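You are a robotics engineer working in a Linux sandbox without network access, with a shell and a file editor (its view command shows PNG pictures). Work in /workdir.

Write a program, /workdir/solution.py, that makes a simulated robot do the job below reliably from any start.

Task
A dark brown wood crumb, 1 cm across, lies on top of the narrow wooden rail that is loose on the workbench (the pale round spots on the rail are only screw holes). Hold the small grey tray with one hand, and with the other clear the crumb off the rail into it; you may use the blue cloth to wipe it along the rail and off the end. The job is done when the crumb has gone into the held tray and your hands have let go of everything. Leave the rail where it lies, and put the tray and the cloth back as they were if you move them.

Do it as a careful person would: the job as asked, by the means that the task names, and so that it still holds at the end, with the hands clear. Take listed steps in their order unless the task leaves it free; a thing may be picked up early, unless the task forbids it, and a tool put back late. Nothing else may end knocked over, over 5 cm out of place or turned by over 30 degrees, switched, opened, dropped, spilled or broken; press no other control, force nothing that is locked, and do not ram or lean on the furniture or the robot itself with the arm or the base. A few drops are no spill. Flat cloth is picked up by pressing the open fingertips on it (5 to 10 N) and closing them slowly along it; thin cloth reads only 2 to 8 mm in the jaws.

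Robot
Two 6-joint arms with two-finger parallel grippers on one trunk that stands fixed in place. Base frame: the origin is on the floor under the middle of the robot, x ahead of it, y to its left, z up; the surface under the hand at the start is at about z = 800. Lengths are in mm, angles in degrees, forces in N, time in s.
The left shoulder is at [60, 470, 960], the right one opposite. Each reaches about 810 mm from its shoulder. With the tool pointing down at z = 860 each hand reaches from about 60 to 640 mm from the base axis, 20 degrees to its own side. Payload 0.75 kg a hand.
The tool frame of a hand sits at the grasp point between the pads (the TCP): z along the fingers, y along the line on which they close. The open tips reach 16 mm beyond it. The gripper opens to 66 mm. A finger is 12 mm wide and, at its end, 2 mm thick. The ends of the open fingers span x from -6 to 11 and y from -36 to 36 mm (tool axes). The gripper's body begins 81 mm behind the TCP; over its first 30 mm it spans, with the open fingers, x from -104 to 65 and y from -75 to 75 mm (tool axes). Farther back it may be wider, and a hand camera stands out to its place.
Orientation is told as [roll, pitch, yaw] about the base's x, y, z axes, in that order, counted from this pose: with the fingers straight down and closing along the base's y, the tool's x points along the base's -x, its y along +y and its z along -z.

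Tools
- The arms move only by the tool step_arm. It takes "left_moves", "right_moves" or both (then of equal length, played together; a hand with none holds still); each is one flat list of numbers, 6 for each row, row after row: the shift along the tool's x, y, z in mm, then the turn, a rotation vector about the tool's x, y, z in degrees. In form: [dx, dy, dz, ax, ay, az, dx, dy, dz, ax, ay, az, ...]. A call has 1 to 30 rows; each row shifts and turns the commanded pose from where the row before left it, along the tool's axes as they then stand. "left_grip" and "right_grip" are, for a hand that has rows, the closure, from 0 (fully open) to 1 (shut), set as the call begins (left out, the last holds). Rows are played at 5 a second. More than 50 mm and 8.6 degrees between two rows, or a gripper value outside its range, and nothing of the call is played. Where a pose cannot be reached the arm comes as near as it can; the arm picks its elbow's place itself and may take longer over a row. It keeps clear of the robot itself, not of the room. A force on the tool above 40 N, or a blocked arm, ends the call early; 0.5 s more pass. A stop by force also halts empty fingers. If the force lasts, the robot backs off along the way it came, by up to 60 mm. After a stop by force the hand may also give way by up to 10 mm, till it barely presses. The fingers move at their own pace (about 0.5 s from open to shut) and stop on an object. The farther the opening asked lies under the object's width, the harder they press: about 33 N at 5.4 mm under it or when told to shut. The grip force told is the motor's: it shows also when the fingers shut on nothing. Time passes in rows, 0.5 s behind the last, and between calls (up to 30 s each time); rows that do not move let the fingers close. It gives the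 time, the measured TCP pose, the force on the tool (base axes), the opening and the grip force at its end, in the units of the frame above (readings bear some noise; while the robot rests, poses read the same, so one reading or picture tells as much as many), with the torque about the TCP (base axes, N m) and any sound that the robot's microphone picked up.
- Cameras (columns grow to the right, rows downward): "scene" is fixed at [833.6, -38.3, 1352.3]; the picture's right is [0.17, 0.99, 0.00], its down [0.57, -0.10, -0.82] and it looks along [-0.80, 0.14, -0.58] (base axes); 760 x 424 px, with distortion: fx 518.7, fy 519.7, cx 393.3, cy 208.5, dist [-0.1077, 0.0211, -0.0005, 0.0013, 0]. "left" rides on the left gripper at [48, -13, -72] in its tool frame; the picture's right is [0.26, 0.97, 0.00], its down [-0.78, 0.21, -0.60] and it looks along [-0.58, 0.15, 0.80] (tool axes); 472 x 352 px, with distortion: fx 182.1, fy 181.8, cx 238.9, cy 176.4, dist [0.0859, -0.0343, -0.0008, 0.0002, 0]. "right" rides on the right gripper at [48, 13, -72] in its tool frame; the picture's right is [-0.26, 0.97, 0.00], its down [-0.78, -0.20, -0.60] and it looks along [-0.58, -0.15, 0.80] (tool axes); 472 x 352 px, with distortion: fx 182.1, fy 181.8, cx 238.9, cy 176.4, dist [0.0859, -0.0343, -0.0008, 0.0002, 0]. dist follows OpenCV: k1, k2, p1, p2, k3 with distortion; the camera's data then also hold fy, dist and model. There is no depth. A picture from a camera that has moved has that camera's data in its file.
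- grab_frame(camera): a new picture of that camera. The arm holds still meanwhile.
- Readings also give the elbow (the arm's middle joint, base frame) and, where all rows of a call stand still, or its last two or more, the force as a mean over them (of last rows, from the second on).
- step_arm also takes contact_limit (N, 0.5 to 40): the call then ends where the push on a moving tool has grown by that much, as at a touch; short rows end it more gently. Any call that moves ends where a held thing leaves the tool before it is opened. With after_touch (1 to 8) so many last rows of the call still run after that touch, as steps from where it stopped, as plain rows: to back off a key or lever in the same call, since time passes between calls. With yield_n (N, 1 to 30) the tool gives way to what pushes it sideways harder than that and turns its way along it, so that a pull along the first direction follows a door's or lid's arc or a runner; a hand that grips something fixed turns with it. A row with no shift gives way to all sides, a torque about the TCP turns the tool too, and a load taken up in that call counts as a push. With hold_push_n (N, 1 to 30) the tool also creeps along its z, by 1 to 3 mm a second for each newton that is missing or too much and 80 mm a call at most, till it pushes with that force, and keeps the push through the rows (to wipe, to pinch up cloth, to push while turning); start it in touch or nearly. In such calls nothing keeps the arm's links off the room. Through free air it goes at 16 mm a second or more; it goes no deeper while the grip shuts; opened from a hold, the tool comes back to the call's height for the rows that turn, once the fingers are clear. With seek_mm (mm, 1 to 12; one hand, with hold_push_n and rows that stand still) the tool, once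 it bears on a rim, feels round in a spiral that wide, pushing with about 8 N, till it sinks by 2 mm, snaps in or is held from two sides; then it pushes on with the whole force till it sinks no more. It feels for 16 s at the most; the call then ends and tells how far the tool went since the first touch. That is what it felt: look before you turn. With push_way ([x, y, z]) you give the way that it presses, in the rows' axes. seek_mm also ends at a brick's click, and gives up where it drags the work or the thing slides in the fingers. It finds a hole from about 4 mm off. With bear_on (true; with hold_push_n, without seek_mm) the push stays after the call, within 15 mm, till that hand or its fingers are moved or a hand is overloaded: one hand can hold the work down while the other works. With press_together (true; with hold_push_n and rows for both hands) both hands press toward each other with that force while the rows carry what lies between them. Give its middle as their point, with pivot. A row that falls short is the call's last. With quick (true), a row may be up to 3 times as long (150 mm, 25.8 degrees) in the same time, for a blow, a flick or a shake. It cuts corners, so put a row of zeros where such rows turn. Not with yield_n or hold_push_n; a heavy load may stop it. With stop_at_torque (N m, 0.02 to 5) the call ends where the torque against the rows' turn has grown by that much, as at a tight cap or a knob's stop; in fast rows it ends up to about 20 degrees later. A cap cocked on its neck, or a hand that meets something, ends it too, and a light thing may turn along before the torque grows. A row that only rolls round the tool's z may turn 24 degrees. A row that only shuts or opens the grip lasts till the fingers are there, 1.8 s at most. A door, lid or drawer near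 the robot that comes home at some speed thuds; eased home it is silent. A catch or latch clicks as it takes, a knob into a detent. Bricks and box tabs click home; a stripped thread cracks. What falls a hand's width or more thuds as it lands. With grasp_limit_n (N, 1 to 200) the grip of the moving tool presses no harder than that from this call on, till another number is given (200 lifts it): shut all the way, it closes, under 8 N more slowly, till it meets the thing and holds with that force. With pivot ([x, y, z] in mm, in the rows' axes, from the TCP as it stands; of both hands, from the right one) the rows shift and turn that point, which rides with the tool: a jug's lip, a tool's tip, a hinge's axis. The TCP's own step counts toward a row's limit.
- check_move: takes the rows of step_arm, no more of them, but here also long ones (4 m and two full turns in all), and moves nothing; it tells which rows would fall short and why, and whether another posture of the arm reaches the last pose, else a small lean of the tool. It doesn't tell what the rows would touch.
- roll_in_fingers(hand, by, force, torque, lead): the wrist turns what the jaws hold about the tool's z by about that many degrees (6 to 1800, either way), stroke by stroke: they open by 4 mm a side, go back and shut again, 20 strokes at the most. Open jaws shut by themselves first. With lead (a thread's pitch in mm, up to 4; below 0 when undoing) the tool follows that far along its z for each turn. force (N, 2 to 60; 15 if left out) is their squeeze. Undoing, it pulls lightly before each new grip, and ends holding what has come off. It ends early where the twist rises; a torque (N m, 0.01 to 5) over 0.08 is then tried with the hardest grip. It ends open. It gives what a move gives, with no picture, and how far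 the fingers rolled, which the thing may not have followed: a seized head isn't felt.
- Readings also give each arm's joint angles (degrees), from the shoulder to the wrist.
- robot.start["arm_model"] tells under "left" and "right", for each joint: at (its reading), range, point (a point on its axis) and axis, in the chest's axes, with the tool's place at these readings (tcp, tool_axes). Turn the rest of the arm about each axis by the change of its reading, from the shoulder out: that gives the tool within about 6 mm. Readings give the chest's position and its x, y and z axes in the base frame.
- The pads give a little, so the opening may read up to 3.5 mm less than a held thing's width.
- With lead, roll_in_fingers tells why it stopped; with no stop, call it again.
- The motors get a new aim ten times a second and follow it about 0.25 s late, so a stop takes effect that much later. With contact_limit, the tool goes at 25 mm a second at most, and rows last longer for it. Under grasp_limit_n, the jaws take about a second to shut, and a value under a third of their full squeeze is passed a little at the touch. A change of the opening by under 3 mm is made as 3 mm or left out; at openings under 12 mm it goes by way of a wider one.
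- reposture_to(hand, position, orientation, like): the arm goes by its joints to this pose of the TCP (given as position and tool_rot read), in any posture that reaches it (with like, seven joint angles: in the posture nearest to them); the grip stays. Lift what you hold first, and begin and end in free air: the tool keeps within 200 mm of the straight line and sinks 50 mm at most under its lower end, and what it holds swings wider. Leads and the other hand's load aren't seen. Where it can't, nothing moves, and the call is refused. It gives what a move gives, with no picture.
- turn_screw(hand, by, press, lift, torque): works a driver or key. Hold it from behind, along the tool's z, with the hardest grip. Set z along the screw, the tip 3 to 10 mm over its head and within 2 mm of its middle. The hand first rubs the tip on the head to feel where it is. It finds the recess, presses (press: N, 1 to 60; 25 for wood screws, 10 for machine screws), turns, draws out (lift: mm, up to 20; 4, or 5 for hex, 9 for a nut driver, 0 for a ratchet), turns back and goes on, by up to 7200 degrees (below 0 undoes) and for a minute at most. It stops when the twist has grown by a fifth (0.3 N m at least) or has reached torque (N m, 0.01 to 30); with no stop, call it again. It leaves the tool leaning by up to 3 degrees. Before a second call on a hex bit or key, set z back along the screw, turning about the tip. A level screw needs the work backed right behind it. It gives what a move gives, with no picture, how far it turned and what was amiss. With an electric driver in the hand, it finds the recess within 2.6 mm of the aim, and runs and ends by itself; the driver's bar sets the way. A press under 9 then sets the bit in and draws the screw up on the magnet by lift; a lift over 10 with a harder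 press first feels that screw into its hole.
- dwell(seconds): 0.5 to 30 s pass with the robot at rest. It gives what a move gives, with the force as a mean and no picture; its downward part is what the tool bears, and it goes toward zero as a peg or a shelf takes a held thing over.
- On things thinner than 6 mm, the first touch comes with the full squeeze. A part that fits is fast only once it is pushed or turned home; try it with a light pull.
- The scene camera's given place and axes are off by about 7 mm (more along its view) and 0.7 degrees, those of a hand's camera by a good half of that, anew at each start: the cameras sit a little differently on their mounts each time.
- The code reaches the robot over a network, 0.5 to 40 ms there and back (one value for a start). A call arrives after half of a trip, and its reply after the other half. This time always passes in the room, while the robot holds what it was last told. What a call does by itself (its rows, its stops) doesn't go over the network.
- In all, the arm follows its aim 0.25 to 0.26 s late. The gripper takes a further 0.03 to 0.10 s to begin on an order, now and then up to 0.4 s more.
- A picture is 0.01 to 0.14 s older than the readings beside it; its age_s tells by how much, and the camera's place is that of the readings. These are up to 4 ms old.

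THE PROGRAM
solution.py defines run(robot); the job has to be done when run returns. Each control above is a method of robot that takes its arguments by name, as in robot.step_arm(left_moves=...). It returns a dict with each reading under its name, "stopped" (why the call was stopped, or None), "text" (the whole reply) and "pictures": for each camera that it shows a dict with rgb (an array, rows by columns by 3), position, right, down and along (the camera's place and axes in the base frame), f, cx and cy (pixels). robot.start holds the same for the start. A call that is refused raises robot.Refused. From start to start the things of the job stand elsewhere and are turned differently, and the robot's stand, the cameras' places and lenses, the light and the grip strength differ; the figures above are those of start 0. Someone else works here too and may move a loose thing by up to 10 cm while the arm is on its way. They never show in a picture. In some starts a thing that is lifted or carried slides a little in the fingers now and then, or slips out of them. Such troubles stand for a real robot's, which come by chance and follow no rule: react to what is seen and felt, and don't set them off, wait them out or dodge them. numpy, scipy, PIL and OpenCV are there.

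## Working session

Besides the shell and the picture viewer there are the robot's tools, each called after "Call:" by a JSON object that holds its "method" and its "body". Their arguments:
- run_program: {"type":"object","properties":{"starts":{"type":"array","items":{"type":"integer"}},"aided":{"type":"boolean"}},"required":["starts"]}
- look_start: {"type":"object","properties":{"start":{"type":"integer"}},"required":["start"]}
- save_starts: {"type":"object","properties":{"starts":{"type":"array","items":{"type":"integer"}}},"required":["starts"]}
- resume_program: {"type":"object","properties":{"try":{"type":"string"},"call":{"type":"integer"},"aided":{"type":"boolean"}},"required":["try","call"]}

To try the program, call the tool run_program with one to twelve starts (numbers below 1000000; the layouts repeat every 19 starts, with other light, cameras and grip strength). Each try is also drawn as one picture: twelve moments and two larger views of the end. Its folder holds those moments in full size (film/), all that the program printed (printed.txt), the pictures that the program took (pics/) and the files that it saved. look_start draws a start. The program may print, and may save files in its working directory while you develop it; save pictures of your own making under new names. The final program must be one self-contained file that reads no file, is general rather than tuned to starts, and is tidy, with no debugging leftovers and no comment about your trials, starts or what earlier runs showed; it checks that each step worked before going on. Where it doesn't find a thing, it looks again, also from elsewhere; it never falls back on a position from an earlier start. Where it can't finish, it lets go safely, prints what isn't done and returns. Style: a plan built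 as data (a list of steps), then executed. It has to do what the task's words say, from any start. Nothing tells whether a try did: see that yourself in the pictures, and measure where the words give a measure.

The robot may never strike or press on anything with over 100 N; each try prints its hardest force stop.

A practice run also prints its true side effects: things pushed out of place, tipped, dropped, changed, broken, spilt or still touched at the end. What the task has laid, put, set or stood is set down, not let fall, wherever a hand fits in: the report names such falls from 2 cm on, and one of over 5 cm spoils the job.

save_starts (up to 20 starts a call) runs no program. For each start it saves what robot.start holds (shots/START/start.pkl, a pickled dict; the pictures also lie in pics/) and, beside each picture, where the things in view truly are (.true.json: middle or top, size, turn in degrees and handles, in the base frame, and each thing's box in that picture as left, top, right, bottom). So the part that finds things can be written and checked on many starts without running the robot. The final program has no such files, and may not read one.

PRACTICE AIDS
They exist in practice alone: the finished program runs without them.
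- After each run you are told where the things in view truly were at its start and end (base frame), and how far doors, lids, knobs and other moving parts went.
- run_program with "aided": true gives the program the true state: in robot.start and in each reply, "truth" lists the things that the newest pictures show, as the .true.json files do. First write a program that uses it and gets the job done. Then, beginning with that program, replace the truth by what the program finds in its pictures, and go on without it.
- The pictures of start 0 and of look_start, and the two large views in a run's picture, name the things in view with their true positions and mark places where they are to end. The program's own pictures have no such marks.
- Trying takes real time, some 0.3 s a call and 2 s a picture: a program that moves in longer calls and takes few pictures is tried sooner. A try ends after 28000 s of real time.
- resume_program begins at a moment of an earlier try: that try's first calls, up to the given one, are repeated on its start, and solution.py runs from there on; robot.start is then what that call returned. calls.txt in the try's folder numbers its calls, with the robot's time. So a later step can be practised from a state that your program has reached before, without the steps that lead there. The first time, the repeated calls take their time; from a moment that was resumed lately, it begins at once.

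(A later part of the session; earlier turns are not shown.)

```bash
cd /workdir; ls; ls dev; wc -l dev/p*.py; cat build.sh
```

```text
build.sh
dev
dev_013
dev_016
dev_019
dev_029
dev_033
dev_pinch_version
pics
runs
shots
solution.py
start0
summ.py
camoff.pkl
cl.py
crop.py
dock.py
ed.py
env.py
geo.py
kin.py
lg.sh
lib0.py
mkset.py
mont.py
mp.py
p0_debug.py
p1_motion.py
p2_camera.py
p3_vision.py
p4_job.py
pushes.py
railset.py
railtest.py
railtest2.py
replay_tray.py
specks.py
sw.py
sweeps.sh
t_drop.py
t_fall.py
t_fit.py
t_hyst.py
t_off.py
t_pinch.py
t_pinch2.py
t_pinch3.py
t_stop.py
t_sweep.py
   11 dev/p0_debug.py
  245 dev/p1_motion.py
  153 dev/p2_camera.py
  286 dev/p3_vision.py
  713 dev/p4_job.py
   11 dev/pushes.py
 1419 total
#!/bin/bash
cd /workdir
if [ "$1" = final ]; then cat dev/p[1-4]*.py | grep -vE '^\s*(log|keep)\(' > solution.py
else cat dev/p[0-4]*.py > solution.py; fi
python3 -m py_compile solution.py && rm -rf __pycache__ && wc -l solution.py
```

```bash
cd /workdir; cat dev/p0_debug.py dev/p1_motion.py dev/p2_camera.py
```

```text
import pickle
import numpy as np
np.set_printoptions(suppress=True, linewidth=220, precision=1)
def log(*a):
    with open('log.txt', 'a') as f: print(' '.join(str(x) for x in a).replace('array', '').replace('np.float64', ''), file=f)
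SHOTS = [0]
def keep(reply, side, width, tag=''):
    SHOTS[0] += 1
    pickle.dump(dict(pic=reply['pictures'][side], truth=reply.get('truth'), width=width, side=side, tag=tag), open('v%03d_%s.pkl' % (SHOTS[0], side), 'wb'))
    T = {t['name']: t for t in reply.get('truth') or []}
    log('LOOK', SHOTS[0], side, tag, *['%s %s %d %d' % (n[-4:], [int(v) for v in T[n]['centre']], T[n]['yaw'], T[n]['tilt']) for n in ('screw tray', 'bung chip') if n in T])
"""Clear a wood crumb off a rail into a tray.

The left hand takes the tray by one wall and holds it like a dustpan against the rail's end. The right
hand sweeps the crumb along the rail with one fingertip, off the end and into the tray. The tray then
goes back to its place. A crumb that misses the tray is pinched off the bench and set down in it. A tray
that is caught on the cloth is only lifted, and the crumb is pinched off the rail and carried to it.

Lengths are in mm and angles in degrees. A hand's position is the point between its fingertips. Each
hand steers by its own camera, so that the error in its readings drops out as it comes near.
"""
from collections import Counter, namedtuple
from itertools import cycle, product

import cv2
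import numpy as np
from scipy import ndimage
from scipy.optimize import least_squares
from scipy.spatial.transform import Rotation

UP = np.array([0.0, 0.0, 1.0])
TIP = np.array([0.0, 0.0, 16.0])        # from the TCP to the fingertips, in tool axes
OPEN = 66.0
BENCH_Z = 800.0
TRAY = np.array([130.0, 90.0, 32.0])
TRAY_CORNER, TRAY_FLARE, TRAY_WALL = 10.0, 1.0, 2.0
RAIL = np.array([641.0, 32.0, 38.0])
RAIL_TOP_WIDTH = 27.0
CRUMB_HEIGHT = 5.0


class Setback(Exception):
    """A step did not work out."""


# ---------------------------------------------------------------- geometry

def turn(vector):
    return Rotation.from_rotvec(vector, degrees=True).as_matrix()


def turn_of(matrix):
    return Rotation.from_matrix(matrix).as_rotvec(degrees=True)


def way(heading):
    return np.array([np.cos(np.radians(heading)), np.sin(np.radians(heading)), 0.0])


def wrap(angle):
    return (angle + 180.0) % 360.0 - 180.0


def apart(a, b):
    """The level distance between two points."""
    return float(np.linalg.norm((a - b)[:2]))


def leaning(heading, lean):
    """Tool axes that point down and `lean` degrees toward `heading`, with the camera on that side."""
    s, c = np.sin(np.radians(lean)), np.cos(np.radians(lean))
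    x, z = way(heading) * c + UP * s, way(heading) * s - UP * c
    return np.column_stack([x, np.cross(z, x), z])


class Pose:
    """A place and three axes. The tray's are the middle of its underside and its long side, short side and up."""

    def __init__(self, p, R):
        self.p, self.R = np.array(p, float), np.array(R, float)

    def at(self, local):
        return self.p + np.asarray(local, float) @ self.R.T

    def local(self, point):
        return (np.asarray(point, float) - self.p) @ self.R

    def __matmul__(self, other):
        return Pose(self.at(other.p), self.R @ other.R)

    def inverse(self):
        return Pose(-self.p @ self.R, self.R.T)

    def shifted(self, by):
        return Pose(self.p + by, self.R)

    @property
    def heading(self):
        return np.degrees(np.arctan2(self.R[1, 0], self.R[0, 0]))


# ---------------------------------------------------------------- arms

class Chain:
    """Forward and inverse kinematics of one arm."""

    def __init__(self, model, chest):
        self.used = [i for i, axis in enumerate(model["axis"]) if np.linalg.norm(axis) > 0.5]
        self.q0 = np.array(model["at"], float)[self.used]
        self.range = np.array(model["range"], float)[self.used]
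        self.axes = np.array(model["axis"], float)[self.used]
        self.axes /= np.linalg.norm(self.axes, axis=1)[:, None]
        self.points = np.array(model["point"], float)[self.used] + chest
        self.R0 = Rotation.from_matrix(np.array(model["tool_axes"], float).T).as_matrix()
        self.p0 = np.array(model["tcp"], float) + chest + self.R0 @ TIP

    def forward(self, q):
        """The hand's pose and the Jacobian at the joint angles q."""
        R, t, axes, points = np.eye(3), np.zeros(3), [], []
        for axis, point, T in zip(self.axes, self.points, turn(self.axes * (q - self.q0)[:, None])):
            axes.append(R @ axis)
            points.append(R @ point + t)
            t, R = t + R @ (point - T @ point), R @ T
        p, axes = R @ self.p0 + t, np.array(axes)
        return Pose(p, R @ self.R0), np.vstack([np.radians(np.cross(axes, p - np.array(points))).T, axes.T])

    def inverse(self, goal, seed):
        q = np.array(seed, float)
        for _ in range(40):
            pose, J = self.forward(q)
            miss = np.r_[goal.p - pose.p, turn_of(goal.R @ pose.R.T)]
            if np.abs(miss).max() < 0.005:
                return q
            step = np.linalg.solve(J.T @ J + 1e-4 * np.eye(6), J.T @ miss)
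            q += step * min(1.0, 15.0 / np.abs(step).max())
        return None


class Arm:
    """One arm, moved along joint paths with the dead band of each joint's friction made up for."""

    def __init__(self, robot, side):
        self.robot, self.side = robot, side
        self.chain = Chain(robot.start["arm_model"][side], np.array(robot.start["chest position"], float))
        self.read(robot.start)
        self.aim = self.goal = self.pose
        self.before, self.offset, self.sense = self.q, np.zeros(6), np.zeros(6)

    def read(self, reply):
        side = self.side
        R = Rotation.from_euler("xyz", reply[side + "_tool_rot"], degrees=True).as_matrix() @ np.diag([-1.0, 1.0, -1.0])
        self.pose = Pose(np.array(reply[side + "_position"], float) + R @ TIP, R)
        self.width = reply[side + "_gripper_width"]
        joints = np.array(reply[side + "_joint angles"], float)[self.chain.used]
        q = self.chain.inverse(self.pose, joints)
        self.q = joints if q is None else q

    def ease(self, goal):
        """How many degrees this pose keeps from the joints' stops, a straight elbow and a straight wrist."""
        q = self.chain.inverse(goal, self.q)
        if q is None:
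            return -90.0
        return min((q - self.chain.range[:, 0]).min(), (self.chain.range[:, 1] - q).min(), q[2] - 25.0, q[4] - 12.0)

    def lead(self, q):
        """How far each joint's command has to run ahead of q. The shoulder's share grows with its load."""
        load = np.clip(q[1] / 30.0, -0.3, 1.6)
        middle = np.array([0.05, -0.05 - 0.5 * load, 0.0, 0.0, -0.1, 0.0])
        half = np.array([0.1, 1.0 + 0.25 * load, 0.22, 0.08, 0.2, 0.05])
        return middle + self.offset + half * self.sense

    def play(self, aims, **options):
        """Command these poses in turn. Returns why the robot stopped on the way, or None."""
        rows = []
        for aim in aims:
            shift, spin = aim.at(-TIP) - self.aim.at(-TIP), turn_of(self.aim.R.T @ aim.R)
            n = int(max(np.linalg.norm(shift) / 48.0, np.linalg.norm(spin) / 8.3)) + 1
            rows += [np.r_[(self.aim.R @ turn(spin * i / n)).T @ shift / n, spin / n] for i in range(n)]
            self.aim = aim
        for k in range(0, len(rows), 30):
            reply = self.robot.step_arm(**{self.side + "_moves": np.ravel(rows[k:k + 30]).tolist()}, **options)
            self.read(reply)
            if reply["stopped"]:
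                log('STOP', self.side, reply["stopped"])
                self.aim = self.pose
                return reply["stopped"]
        return None

    def follow(self, path, turn_back=True):
        """Go through these joint angles. With a nearly straight elbow, friction alone can set off a force stop."""
        aims = []
        for q in path:
            moving = np.abs(q - self.before) > 0.06
            self.sense = np.where(moving & turn_back, np.sign(q - self.before), self.sense)
            self.before = np.where(moving, q, self.before)
            aims.append(self.chain.forward(q + self.lead(q))[0])
        for _ in range(5):
            stopped = self.play(aims)
            if not stopped:
                return
            if "force" not in stopped or self.q[2] > 42.0:
                break
            aims = aims[np.abs(np.array(path[-len(aims):]) - self.q).sum(1).argmin():]
        self.offset = np.zeros(6)
        raise Setback("the %s hand was stopped on its way" % self.side)

    def line(self, start, goal, pace, about):
        """Joint angles on the way to `goal`. The point `about` (tool axes) goes straight, some `pace` mm a step."""
        shift, spin = goal.at(about) - start.at(about), turn_of(goal.R @ start.R.T)
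        n = int(max(np.linalg.norm(shift) / pace, np.linalg.norm(spin) / min(6.0, pace / 2.5)) * 1.25) + 1
        path, q = [], self.q
        for s in np.arange(1, n + 1) / n:
            s = 0.5 * s + 0.5 * s * s * (3 - 2 * s)
            R = turn(spin * s) @ start.R
            q = self.chain.inverse(Pose(start.at(about) + shift * s - R @ about, R), q)
            if q is None or (q < self.chain.range[:, 0]).any() or (q > self.chain.range[:, 1]).any():
                raise Setback("the %s hand does not reach %s" % (self.side, goal.p.round()))
            path.append(q)
        self.goal = goal
        return path

    def move(self, goal, pace=25.0, about=(0.0, 0.0, 0.0)):
        """Go straight to `goal` through free air, and learn from what the joints fall short."""
        path, self.before = self.line(self.pose, goal, pace, about), self.q
        self.follow(path)
        self.offset = np.clip(self.offset + 0.6 * np.clip(path[-1] - self.q, -1.0, 1.0), -2.5, 2.5)
        log('move', self.side, goal.p.round(1), 'err', (self.pose.p - goal.p).round(1), 'q', self.q.round(0), 'off', self.offset.round(1))

    def rise(self, height):
        """Go up till the fingertips are so high over the bench; at full stretch also toward the shoulder."""
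        short = BENCH_Z + height - self.pose.p[2]
        if short > 3:
            inward = (self.chain.points[0] - self.pose.p) * [1, 1, 0] / apart(self.chain.points[0], self.pose.p)
            goals = [self.pose.shifted((UP + inward * share) * short) for share in (0.0, 0.3, 0.8)]
            self.move(max(goals, key=lambda goal: min(self.ease(goal), 0.0)), pace=8.0)

    def glide(self, by, pace=4.0, turn_back=True):
        """Shift the last goal, with no correction: the hand goes on bearing on what it touches."""
        self.follow(self.line(self.goal, self.goal.shifted(by), pace, np.zeros(3)), turn_back)
        log('glide', self.side, self.goal.p.round(1), 'err', (self.pose.p - self.goal.p).round(1))

    def touch_down(self, depth):
        """Sink till the hand stalls on something, `depth` mm at most, then ease off so that it rests lightly."""
        self.glide(-4.0 * UP)
        heights, stalled = [self.pose.p[2]], 0.0
        for _ in range(int(depth / 2) - 2):
            self.glide(-2.0 * UP)
            heights.append(self.pose.p[2])
            stalled = stalled + 2.0 if heights[-2] - heights[-1] < 0.8 else 0.0
            if stalled >= 6.0 and heights[-1] > self.goal.p[2] + 3.5:
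                return self.glide(UP * (stalled - 1.0), turn_back=False)
        raise Setback("the %s hand does not touch down" % self.side)

    def grip(self, width, force=200.0, wait=2):
        self.play([self.aim] * wait, **{self.side + "_grip": float(1.0 - width / OPEN), "grasp_limit_n": force})
        log('grip', self.side, width, '->', self.width)


# ---------------------------------------------------------------- pictures

def sample(image, pixels):
    grid = np.asarray(pixels, np.float32)
    shape = grid.shape[:-1]
    grid = grid.reshape(-1, shape[-1], 2)
    out = cv2.remap(np.asarray(image, np.float32), grid[..., 0], grid[..., 1], cv2.INTER_LINEAR, borderMode=cv2.BORDER_REPLICATE)
    return out.reshape(shape + image.shape[2:])


def plane_grid(centre, heading, along, across):
    """Points of a level grid: columns run along `heading`, rows across it."""
    return centre + along[None, :, None] * way(heading) + across[:, None, None] * way(heading + 90)


class View:
    """One picture with its camera's place, and its pixels sorted by colour relative to the bench."""

    def __init__(self, picture):
        self.rgb = np.asarray(picture["rgb"], np.float32)
        self.K = np.array([[picture["f"], 0, picture["cx"]], [0, picture.get("fy", picture["f"]), picture["cy"]], [0, 0, 1.0]])
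        self.dist = np.array(picture.get("dist", np.zeros(5)), float)
        self.origin = np.array(picture["position"], float)
        self.axes = Rotation.from_matrix(np.array([picture[k] for k in ("right", "down", "along")], float)).as_matrix()
        self.free = np.ones(self.rgb.shape[:2], np.uint8)
        self.sort_colours()

    def sort_colours(self):
        logs = np.log(cv2.GaussianBlur(self.rgb, (0, 0), 1.0) + 6.0)
        tones = np.dstack([logs[..., 2] - logs[..., 0], logs[..., 0] + logs[..., 2] - 2 * logs[..., 1], logs.mean(2)])
        spots = self.project(plane_grid(np.array([430.0, 0.0, BENCH_Z]), 0, np.arange(-200, 200, 5.0), np.arange(-500, 400, 5.0)))
        seen = sample(tones, spots)[self.inside(spots)]
        if len(seen) < 200:
            seen = tones[::4, ::4].reshape(-1, 3)
        seen = seen[seen[:, 2] > np.percentile(seen[:, 2], 95) - 0.6]
        seen = seen[seen[:, 0] < np.percentile(seen[:, 0], 5) + 0.35]
        self.bench_tone = np.median(seen[seen[:, 1] < np.percentile(seen[:, 1], 20) + 0.06], 0)
        self.blue, self.red, self.light = np.moveaxis(tones - self.bench_tone, 2, 0)
        red = cv2.GaussianBlur(self.red, (0, 0), 1.0)
        self.bench = (red < 0.05) & (self.blue < 0.28) & (self.light > -0.9)
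        self.brown = (red >= 0.05) & (self.blue < 0.22) & (self.light < 0.1)
        self.grey = (self.blue > 0.28) & (self.blue < 0.95) & (self.light > -0.75)

    def project(self, points):
        local = (np.asarray(points, float) - self.origin) @ self.axes.T
        depth = np.maximum(local[..., 2], 1e-3)
        x, y = local[..., 0] / depth, local[..., 1] / depth
        k1, k2, p1, p2, k3 = self.dist
        r2 = x * x + y * y
        gain = 1 + r2 * (k1 + r2 * (k2 + r2 * k3))
        u = self.K[0, 0] * (x * gain + 2 * p1 * x * y + p2 * (r2 + 2 * x * x)) + self.K[0, 2]
        v = self.K[1, 1] * (y * gain + p1 * (r2 + 2 * y * y) + 2 * p2 * x * y) + self.K[1, 2]
        return np.where((r2 < 3.2)[..., None], np.stack([u, v], -1), -1000.0)

    def slide_to(self, point, z):
        """The point at height z that is seen in the same direction as `point`."""
        ray = point - self.origin
        return self.origin + ray * (z - self.origin[2]) / ray[2]

    def inside(self, pixels):
        h, w = self.rgb.shape[:2]
        return (pixels[..., 0] > 2) & (pixels[..., 0] < w - 3) & (pixels[..., 1] > 2) & (pixels[..., 1] < h - 3)

    def shows(self, pixels):
        return self.inside(pixels) & (sample(self.free, pixels) > 0.99)

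    def edges(self, signal, pixels, normals, reach):
        """Where `signal` drops most steeply along each normal, and by how much."""
        steps = np.arange(-reach, reach + 0.01, 0.25)
        line = pixels[:, None] + normals[:, None] * steps[None, :, None]
        drop = sample(signal, line - normals[:, None]) - sample(signal, line + normals[:, None])
        best = drop.argmax(1)
        rows = np.arange(len(pixels))
        return line[rows, best], np.where((best > 0) & (best < len(steps) - 1), drop[rows, best], 0.0)


def outward_normals(pixels, ahead):
    tangents = ahead - pixels
    tangents /= np.maximum(np.linalg.norm(tangents, axis=-1, keepdims=True), 1e-9)
    return np.stack([-tangents[..., 1], tangents[..., 0]], -1)


class HandCamera:
    """A hand's camera. Its true seat on the hand is found from where the open fingertips show."""

    OUTLINE = np.array([[12.5, 9.2, -18.0], [8.4, 2.7, 0.0], [8.4, 0.0, 0.0], [-1.2, 0.0, 0.0], [-5.2, 0.0, -22.0]])
    PARTS = ([((-1.7, 9.0), (-0.3, 3.2), 0.5), ((-11.0, 21.5), (-0.5, 21.0), -52.0)],
             [((-11.0, 22.0), (-0.5, 22.0), -52.0), ((-13.0, 29.5), (-0.5, 25.5), -64.0),
              ((-18.0, 29.5), (-0.5, 28.0), -80.0), ((-18.0, 15.0), (-0.5, 28.0), -97.0)])

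    def __init__(self, arm):
        self.arm = arm
        first = View(arm.robot.start["pictures"][arm.side])
        self.mount_p, self.mount_R = arm.pose.local(first.origin), first.axes @ arm.pose.R
        self.shift = np.zeros(3)
        self.open_views = []
        self.place(first)

    def look(self):
        reply = self.arm.robot.grab_frame(camera=self.arm.side)
        keep(reply, self.arm.side, self.arm.width)
        return self.place(View(reply["pictures"][self.arm.side]))

    def place(self, view):
        R = view.axes.T @ self.mount_R
        view.hand = Pose(view.origin - R @ self.mount_p, R)
        view.width = self.arm.width
        if view.width > 60 and len(self.open_views) < 4:
            self.open_views.append(view)
            self.calibrate()
        view.origin = view.hand.at(self.mount_p + self.shift)
        for side in (-1, 1):
            for part in self.PARTS:
                corners = np.array([[x, side * (y + view.width / 2), z] for xs, ys, z in part for x in xs for y in ys])
                mix = np.linspace(0, 1, 25)[:, None, None, None]
                pixels = view.project(view.hand.at((corners[:, None] * mix + corners[None] * (1 - mix)).reshape(-1, 3)))
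                cv2.fillConvexPoly(view.free, cv2.convexHull(pixels[pixels[:, 0] > -999].round().astype(np.int32)), 0)
        view.free = cv2.erode(view.free, np.ones((3, 3), np.uint8))
        return view

    def outline(self, view, shift):
        points, ahead = [], []
        for side in (-1, 1):
            for i, n in ((0, 8), (2, 5), (3, 8)):
                a, b = (self.OUTLINE[i:i + 2] + [0, view.width / 2, 0]) * [1, side, 1]
                points.append(a + (b - a) * ((np.arange(n) + 0.7) / (n + 0.4))[:, None])
                ahead.append(points[-1] + (b - a) * side * 0.01)
        pixels, ahead = (view.project(view.origin + (np.vstack(P) - self.mount_p - shift[..., None, :]) @ view.hand.R.T) for P in (points, ahead))
        return pixels, outward_normals(pixels, ahead)

    def calibrate(self):
        back = self.mount_p / np.linalg.norm(self.mount_p)
        up = np.cross([0, 1, 0], back)
        across = np.arange(-11, 11.1, 1.0)
        shifts = np.stack(np.meshgrid(across, across, np.arange(-9, 9.1, 2.25)), -1).reshape(-1, 3) @ np.array([up, np.cross(back, up), back])
        score = 0
        for view in self.open_views:
            pixels, normals = self.outline(view, shifts)
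            score = score + np.clip(sample(view.light, pixels + 2 * normals) - sample(view.light, pixels - 2 * normals), -0.3, 0.5).mean(1)
        shift = shifts[score.argmax()]
        for _ in range(2):
            found = []
            for view in self.open_views:
                pixels, normals = self.outline(view, shift)
                found.append((view, normals) + view.edges(-np.exp(view.light), pixels, normals, 3.0))

            def misses(x):
                return np.concatenate([((self.outline(v, x)[0] - e) * n).sum(1)[s > 0.08] for v, n, e, s in found] + [x / 6.0])

            shift = least_squares(misses, shift, loss="soft_l1", f_scale=0.5).x
        self.shift = shift
```

```bash
cd /workdir; cat dev/p3_vision.py
```

```text
# ---------------------------------------------------------------- finding things

def tray_ring():
    """Points round the tray's rim, counter-clockwise from above, and the outward direction at each."""
    points, outward = [], []
    half = TRAY[:2] / 2 - TRAY_CORNER
    for k, corner in enumerate(((1, 1), (-1, 1), (-1, -1), (1, -1))):
        centre = np.r_[half * corner, 0.0]
        for angle in 90 * k + np.arange(7.5, 90, 15):
            points.append(centre + TRAY_CORNER * way(angle))
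            outward.append(way(angle))
        for run in np.arange(1.0, 2 * half[k % 2], 2.5):
            points.append(centre + TRAY_CORNER * way(90 * k + 90) + run * way(90 * k + 180))
            outward.append(way(90 * k + 90))
    return np.array(points), np.array(outward)


def fit_tray(view, guess, doubt, frame=None):
    """Fit the tray's outline to the picture. Returns the pose and the share of the outline in view that matched.

    `doubt` tells how far the guess may be off: three shifts and three turns, in the axes of `frame` or of
    the base. Height and tilt are fitted on the bench too, since a hand's readings are off by some degrees."""
    frame, doubt = frame or Pose(guess.p, np.eye(3)), np.array(doubt, float)
    blue, red = view.rgb[..., 2], view.rgb[..., 0]
    signal = cv2.GaussianBlur(blue - np.exp(view.bench_tone[0]) * red, (0, 0), 0.8) / np.exp(view.bench_tone[2])
    signal = np.clip(np.maximum(signal, (blue - 215.0) / 80.0), 0.0, 0.3) * (view.blue < 1.0)
    ring, outward = tray_ring()
    rim, foot = ring + UP * (TRAY[2] - 0.5), ring - outward * TRAY_FLARE + UP * 1.5
    wall_seen = ((guess.local(view.origin) - rim) * (outward * TRAY[2] - UP * TRAY_FLARE)).sum(1) > 0
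    outline = np.where(wall_seen[:, None], foot, rim)
    ahead = outline + 0.1 * np.cross(UP, outward)

    def moved(x):
        return frame @ Pose(x[:3], turn(x[3:])) @ frame.inverse() @ guess

    def seen_at(trials, points):
        return view.project(frame.at(frame.local(guess.at(points)) @ np.swapaxes(turn(trials[:, 3:]), 1, 2) + trials[:, None, :3]))

    # Coarse: a cloud of trial poses is drawn together round those that have tray inside and none outside.
    x, spread, random = np.zeros(6), np.diag(1.3 * doubt) ** 2, np.random.default_rng(0)
    for reach in (10.0, 7.0, 5.0, 3.5):
        trials = random.multivariate_normal(x, spread, 1200)
        pixels = seen_at(trials, outline[::4])
        step = reach * outward_normals(pixels, seen_at(trials, ahead[::4]))
        soft = cv2.GaussianBlur(signal, (0, 0), reach / 2) / 0.3
        shown = view.shows(pixels - step) & view.shows(pixels + step)
        score = ((sample(soft, pixels - step) - sample(soft, pixels + step) - 0.3) * shown).sum(1) / (shown.sum(1) + 4)
        best = trials[np.argsort(0.002 * ((trials / doubt) ** 2).sum(1) - score)[:40]]
        x, spread = best.mean(0), 1.3 * np.cov(best.T)

    # Fine: least squares on the edges that lie near the outline.
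    stiffness = np.diag(2.0 / doubt ** 2)
    for reach in (7.0, 4.5, 3.0):
        pixels = view.project(moved(x).at(outline))
        normals = outward_normals(pixels, view.project(moved(x).at(ahead)))
        found, strength = view.edges(signal, pixels, normals, reach)
        shown = view.shows(pixels + 2 * normals) & view.shows(pixels - 2 * normals)
        use = shown & view.shows(found) & (strength > 0.04)
        if use.sum() < 18:
            return guess, 0.0

        def misses(x):
            """Where a wall's outside shows but lies in the shade, the edge that is found is the rim's."""
            off = ((view.project(moved(x).at([outline[use], rim[use]])) - found[use]) * normals[use]).sum(-1)
            return np.where(np.abs(off[0]) < np.abs(off[1]) + 1.0, off[0], off[1])

        for scale in (reach, reach / 2, reach / 3):
            miss = misses(x)
            J = np.column_stack([np.clip((misses(x + step) - miss) / 0.01, -20, 20) for step in 0.01 * np.eye(6)])
            weighted = J.T / (1 + (miss / scale) ** 2) ** 2 / (0.6 * reach) ** 2
            x = x - np.linalg.solve(weighted @ J + stiffness, weighted @ miss + stiffness @ x)
    return moved(x), (np.abs(misses(x)) < 1.5).sum() / max(shown.sum(), 30)


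def search_tray(view, z=BENCH_Z):
    """Search the whole bench for a grey patch of the tray's size. Returns its rough pose, or None."""
    cell = 4.0
    grid = plane_grid(np.array([0.0, 0.0, z + TRAY[2] * 0.6]), 0, np.arange(120, 760, cell), np.arange(-400, 560, cell))
    pixels = view.project(grid)
    shown = view.shows(pixels)
    grey, bench = sample(view.grey, pixels) * shown, sample(view.bench, pixels) * shown
    span = np.arange(-26, 27) * cell
    best = np.full(grey.shape, -1.0), np.zeros(grey.shape)
    for heading in range(0, 180, 6):
        spots = plane_grid(np.zeros(3), -heading, span, span)
        beyond = np.maximum(np.abs(spots[..., 0]) - TRAY[0] / 2, np.abs(spots[..., 1]) - TRAY[1] / 2)
        inner, ring = beyond < 0, (beyond > 6) & (beyond < 24)
        score = (cv2.filter2D(grey - bench, -1, inner / inner.sum(), borderType=cv2.BORDER_CONSTANT)
                 + cv2.filter2D(0.5 * bench - 1.5 * grey, -1, ring / ring.sum(), borderType=cv2.BORDER_CONSTANT))
        best = np.maximum(best[0], score), np.where(score > best[0], heading, best[1])
    peak = np.unravel_index(best[0].argmax(), grey.shape)
    log('search_tray', round(best[0][peak], 2), grid[peak], best[1][peak])
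    return Pose(np.r_[grid[peak][:2], z], turn(UP * best[1][peak])) if best[0][peak] > 0.6 else None


def locate_tray(view, guess):
    """The tray near its expected pose, else wherever the picture shows it. Returns its pose, or None."""
    fits = [fit_tray(view, guess, (14, 14, 10, 2, 2, 7))]
    rough = search_tray(view, guess.p[2]) if fits[0][1] < 0.8 else None
    if rough:
        twist = wrap(2 * (rough.heading - guess.heading)) / 2
        fits.append(fit_tray(view, Pose(rough.p, turn(UP * twist) @ guess.R), (14, 14, 12, 2.5, 2.5, 12)))
    pose, share = max(fits, key=lambda fit: fit[1])
    log('locate_tray', [round(f[1], 2) for f in fits], pose.p, round(pose.heading, 1), 'tilt', np.degrees(pose.R[:2, 2]))
    return pose if share > 0.55 and abs(pose.p[2] - guess.p[2]) < 45 else None


def locate_held_tray(view, guess):
    """The tray in the fingers, where it can only slide and turn along the pads. Returns its pose, or None."""
    pose, share = fit_tray(view, guess, (3.5, 1.5, 11, 1.5, 4, 1.5), Pose(view.hand.p, turn(UP * view.hand.heading)))
    log('held fit', round(share, 2))
    return pose if share > 0.5 else None


def cloth_round(view, point, reach):
    """The points within `reach` of `point` that the blue cloth is seen to cover. Only its largest patch counts."""
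    grid = plane_grid(point + UP * 5.0, 0, *[np.arange(-reach, reach, 2.0)] * 2)
    pixels = view.project(grid)
    patches = ndimage.label(ndimage.binary_opening((sample(view.blue, pixels) > 1.05) & view.shows(pixels), np.ones((3, 3))))[0]
    sizes = np.bincount(patches.ravel(), minlength=2)[1:]
    return grid[(patches == sizes.argmax() + 1) & (sizes.max() > 50)]


class Rail:
    """The rail's top: a point on its middle line (the left end, if `end_seen`) and the heading to that end."""

    def __init__(self, end, heading, end_seen):
        self.end, self.heading, self.end_seen = end, heading, end_seen

    def at(self, back, across=0.0, up=0.0):
        return self.end - way(self.heading) * back + way(self.heading + 90) * across + UP * up

    def shifted(self, by):
        return Rail(self.end + by, self.heading, self.end_seen)

    def local(self, point):
        return -(point - self.end) @ way(self.heading), (point - self.end) @ way(self.heading + 90)


def covered(view, mask, grid, kernel):
    """Where a grid shows the pixels of `mask`, with the holes that are smaller than `kernel` filled in."""
    return cv2.morphologyEx((sample(mask, view.project(grid)) > 0.5).astype(np.uint8), cv2.MORPH_CLOSE, kernel) > 0


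def amid_bench(view, grid, gap):
    """Where a grid shows the bench, or something less than `gap` cells wide with the bench on both sides."""
    return covered(view, view.bench, grid, np.ones((1, gap), np.uint8)) | covered(view, view.bench, grid, np.ones((gap, 1), np.uint8))


def find_rail(view):
    """The longest narrow brown strip that has bench on both sides. Returns a Rail, or None."""
    cell = 1.5
    grid = plane_grid(UP * (BENCH_Z + RAIL[2]), 0, np.arange(160, 760, cell), np.arange(-700, 320, cell))
    pixels = view.project(grid)
    brown = ((sample(view.brown, pixels) > 0.5) & view.shows(pixels) & (np.abs(grid[..., 0] - 460) < 240)).astype(np.uint8)
    brown = cv2.morphologyEx(brown, cv2.MORPH_OPEN, np.ones((4, 4), np.uint8))
    patches, count = ndimage.label(cv2.morphologyEx(brown, cv2.MORPH_CLOSE, np.ones((13, 5), np.uint8)))
    narrow = amid_bench(view, grid, 59)
    best, rail = 0.0, None
    for label in 1 + np.flatnonzero(np.bincount(patches[narrow], minlength=count + 1)[1:] * cell ** 2 > 500):
        dx, dy, x, y = cv2.fitLine(grid[(patches == label) & narrow][:, :2].astype(np.float32), cv2.DIST_L1, 0, 0.01, 0.01).ravel()
        line = Rail(np.array([x, y, grid[0, 0, 2]]), np.degrees(np.arctan2(dy, dx)) % 180, False)
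        back, across = line.local(grid[patches == label])
        back = np.r_[back[np.abs(across) < 15], 0.0]
        strip = measure_strip(view, line.at((back.min() + back.max()) / 2), line.heading, np.ptp(back) / 2 + 40)
        if strip and strip[0] > best:
            best, rail = strip
    return rail


def measure_strip(view, centre, heading, half_length):
    """Straighten a brown strip and find its left end. Returns (length, Rail), or None.

    It goes by the edge that is farther from the camera, since the rail's side shows along the other."""
    along, across = np.arange(-half_length, half_length, 1.0), np.arange(-55, 55.1, 0.5)
    blur = (view.origin[2] - centre[2]) / view.K[0, 0]
    for _ in range(3):
        pixels = view.project(plane_grid(centre, heading, along, across))
        shown = view.shows(pixels)
        brown, bench = sample(view.brown, pixels) * shown, sample(view.bench, pixels) * shown
        flank = np.r_[np.ones(8), np.zeros(9)][:, None] / 8
        rises, falls = (cv2.filter2D(bench, -1, k) * cv2.filter2D(brown, -1, k[::-1].copy()) for k in (flank, flank[::-1].copy()))
        low, high = across[rises[:130].argmax(0)], across[90 + falls[90:].argmax(0)]
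        good = (rises[:130].max(0) > 0.5) & (falls[90:].max(0) > 0.5) & (high - low > 20) & (high - low < 80)
        if good.sum() < 20:
            return None
        inset = blur + RAIL_TOP_WIDTH / 2
        middle = low + inset if (view.origin - centre) @ way(heading + 90) > 0 else high - inset
        fit = least_squares(lambda x: x[0] * along[good] + x[1] - middle[good], [0.0, np.median(middle[good])], loss="cauchy")
        (slope, offset), straight = fit.x, (np.abs(fit.fun) < 3.0).sum()
        centre, heading = centre + way(heading + 90) * offset, heading + np.degrees(np.arctan(slope))
    core = np.abs(across) < 9
    seen = shown[core].mean(0) > 0.5
    wood = ndimage.binary_opening(seen & (brown[core].sum(0) > 0.5 * shown[core].sum(0)), np.ones(7))
    if not wood.any() or straight < max(20, good.sum() / 2):
        return None
    last = np.flatnonzero(wood)[-1]
    lit = sample(view.light, pixels)[core].mean(0) > -0.7
    end_seen = last + 9 < len(along) and seen[last + 2:last + 9].all() and (lit & seen)[last + 3:last + 30].any()
    return straight, Rail(centre + way(heading) * (along[last] + 0.5 - blur), heading, bool(end_seen))


def rail_beside(view, rail, point):
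    """The rail, shifted sideways so that its far edge is where a close picture shows it next to `point`."""
    back, across = rail.local(point)[0], np.arange(-25, -2, 0.5)
    pixels = view.project(plane_grid(rail.at(back), rail.heading, np.arange(-8, np.clip(back - 3, 0, 16)), across))
    wood, beyond = ((sample(mask, pixels) > 0.5) & view.shows(pixels) for mask in (view.brown, view.bench | view.grey))
    fit = [wood[i:i + 6].mean(0) @ beyond[i - 6:i].mean(0) for i in range(6, len(across) - 6)]
    log('edge', round(max(fit)), across[6 + np.argmax(fit)] + 0.6 + RAIL_TOP_WIDTH / 2)
    if max(fit) < 5:
        return rail
    return rail.shifted(way(rail.heading + 90) * (across[6 + np.argmax(fit)] + 0.6 + RAIL_TOP_WIDTH / 2))


def dark_spots(view, grid, cell, ground, allowed):
    """Crumb-sized spots on a level grid that are darker than the `ground` round them.

    Returns (contrast, point) pairs, the best first."""
    pixels = view.project(grid)
    shown = view.shows(pixels) & ground
    light = sample(np.log(view.rgb.mean(2) + 6.0), pixels)
    weight = cv2.GaussianBlur(shown.astype(np.float32), (0, 0), 1.4 / cell)
    smooth = cv2.GaussianBlur(light * shown, (0, 0), 1.4 / cell) / np.maximum(weight, 1e-3)
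    rows, columns = np.indices(light.shape)
    around = []
    for angle in range(0, 360, 30):
        spot = np.stack([columns, rows], -1) + way(angle)[:2] * 8.0 / cell
        around.append(np.where(sample(weight, spot) > 0.5, sample(smooth, spot), np.inf))
    count = np.isfinite(around).sum(0)
    lengthwise, streak = np.minimum(around[0], around[6]), np.maximum(around[:6], around[6:]).min(0)
    level = np.take_along_axis(np.sort(around, 0), (count // 4)[None], 0)[0]
    level = np.minimum(level, np.minimum(lengthwise, streak) + 0.03)
    contrast = np.where(allowed & (weight > 0.7) & (count >= 6) & np.isfinite(lengthwise), level - smooth, 0.0)
    peaks = np.argwhere((contrast == ndimage.maximum_filter(contrast, int(14 / cell))) & (contrast > 0.03))
    spots = []
    for r, c in sorted(peaks, key=lambda rc: -contrast[tuple(rc)])[:4]:
        near = np.hypot(rows - r, columns - c) * cell < 5.5
        mass = np.clip(smooth[r, c] + 0.6 * contrast[r, c] - smooth, 0, None) * near * shown
        spots.append((float(contrast[r, c]), (grid * mass[..., None]).sum((0, 1)) / mass.sum()))
    return spots


def crumbs_on_rail(view, rail):
    """Dark spots on the stretch of the rail's top that is near enough to be seen well."""
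    cell = 0.7
    along, across = np.arange(-RAIL[0], 15, cell), np.arange(-30, 30, cell)
    middle = plane_grid(rail.end, rail.heading, along, np.zeros(1))[0]
    along = along[view.inside(view.project(middle)) & (np.linalg.norm((middle - view.hand.p)[:, :2], axis=1) < 200)]
    if len(along) < 40:
        return []
    grid = plane_grid(rail.at(0, 0, CRUMB_HEIGHT / 2), rail.heading, along, across)

    def within(margin):
        return (np.abs(across) < RAIL_TOP_WIDTH / 2 - margin)[:, None] & (along < -margin)[None]

    return dark_spots(view, grid, cell, within(0.5), within(2.7) & (sample(view.blue, view.project(grid)) < 0.25))


def crumbs_on_bench(view, point, rail, radius):
    """Dark spots round `point` that have bare bench all round them, or lie against a side or the end of the rail."""
    grid = plane_grid(point, rail.heading, *[np.arange(-radius - 14, radius + 14, 1.0)] * 2)
    ground = amid_bench(view, grid, 19)
    bare = ndimage.distance_transform_edt(ground | ~view.shows(view.project(grid))) > 11
    back, across = rail.local(grid)
    by_rail = (back > -22) & (np.abs(across) < 45)
    return dark_spots(view, grid, 1.0, ground, ground & (bare | by_rail) & (np.linalg.norm(grid - point, axis=-1) < radius))


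def crumbs_near(view, point, rail, radius):
    """Dark spots on the rail round `point`, in a close picture."""
    cell = 0.6
    grid = plane_grid(point, rail.heading, *[np.arange(-radius - 14, radius + 14, cell)] * 2)
    return dark_spots(view, grid, cell, sample(view.grey, view.project(grid)) < 0.5, np.linalg.norm(grid - point, axis=-1) < radius)


def crumb_in_tray(view, tray):
    """Whether a dark brown spot shows on the tray's floor."""
    local = plane_grid(UP * (TRAY_WALL + CRUMB_HEIGHT / 2), 0, np.arange(-75, 75.0), np.arange(-55, 55.0))
    grid = tray.at(local)
    floor = covered(view, view.blue > 0.2, grid, cv2.getStructuringElement(cv2.MORPH_ELLIPSE, (19, 19)))
    floor &= (np.abs(local[..., :2]) < TRAY[:2] / 2).all(-1)
    spots = dark_spots(view, grid, 1.0, floor, floor)
    log('inside', [(round(c, 2), tray.local(p)[:2], round(float(sample(view.blue, view.project(p[None]))[0]), 2)) for c, p in spots[:3]])
    return any(contrast > 0.55 and sample(view.blue, view.project(point[None]))[0] < 0.42 for contrast, point in spots)
```

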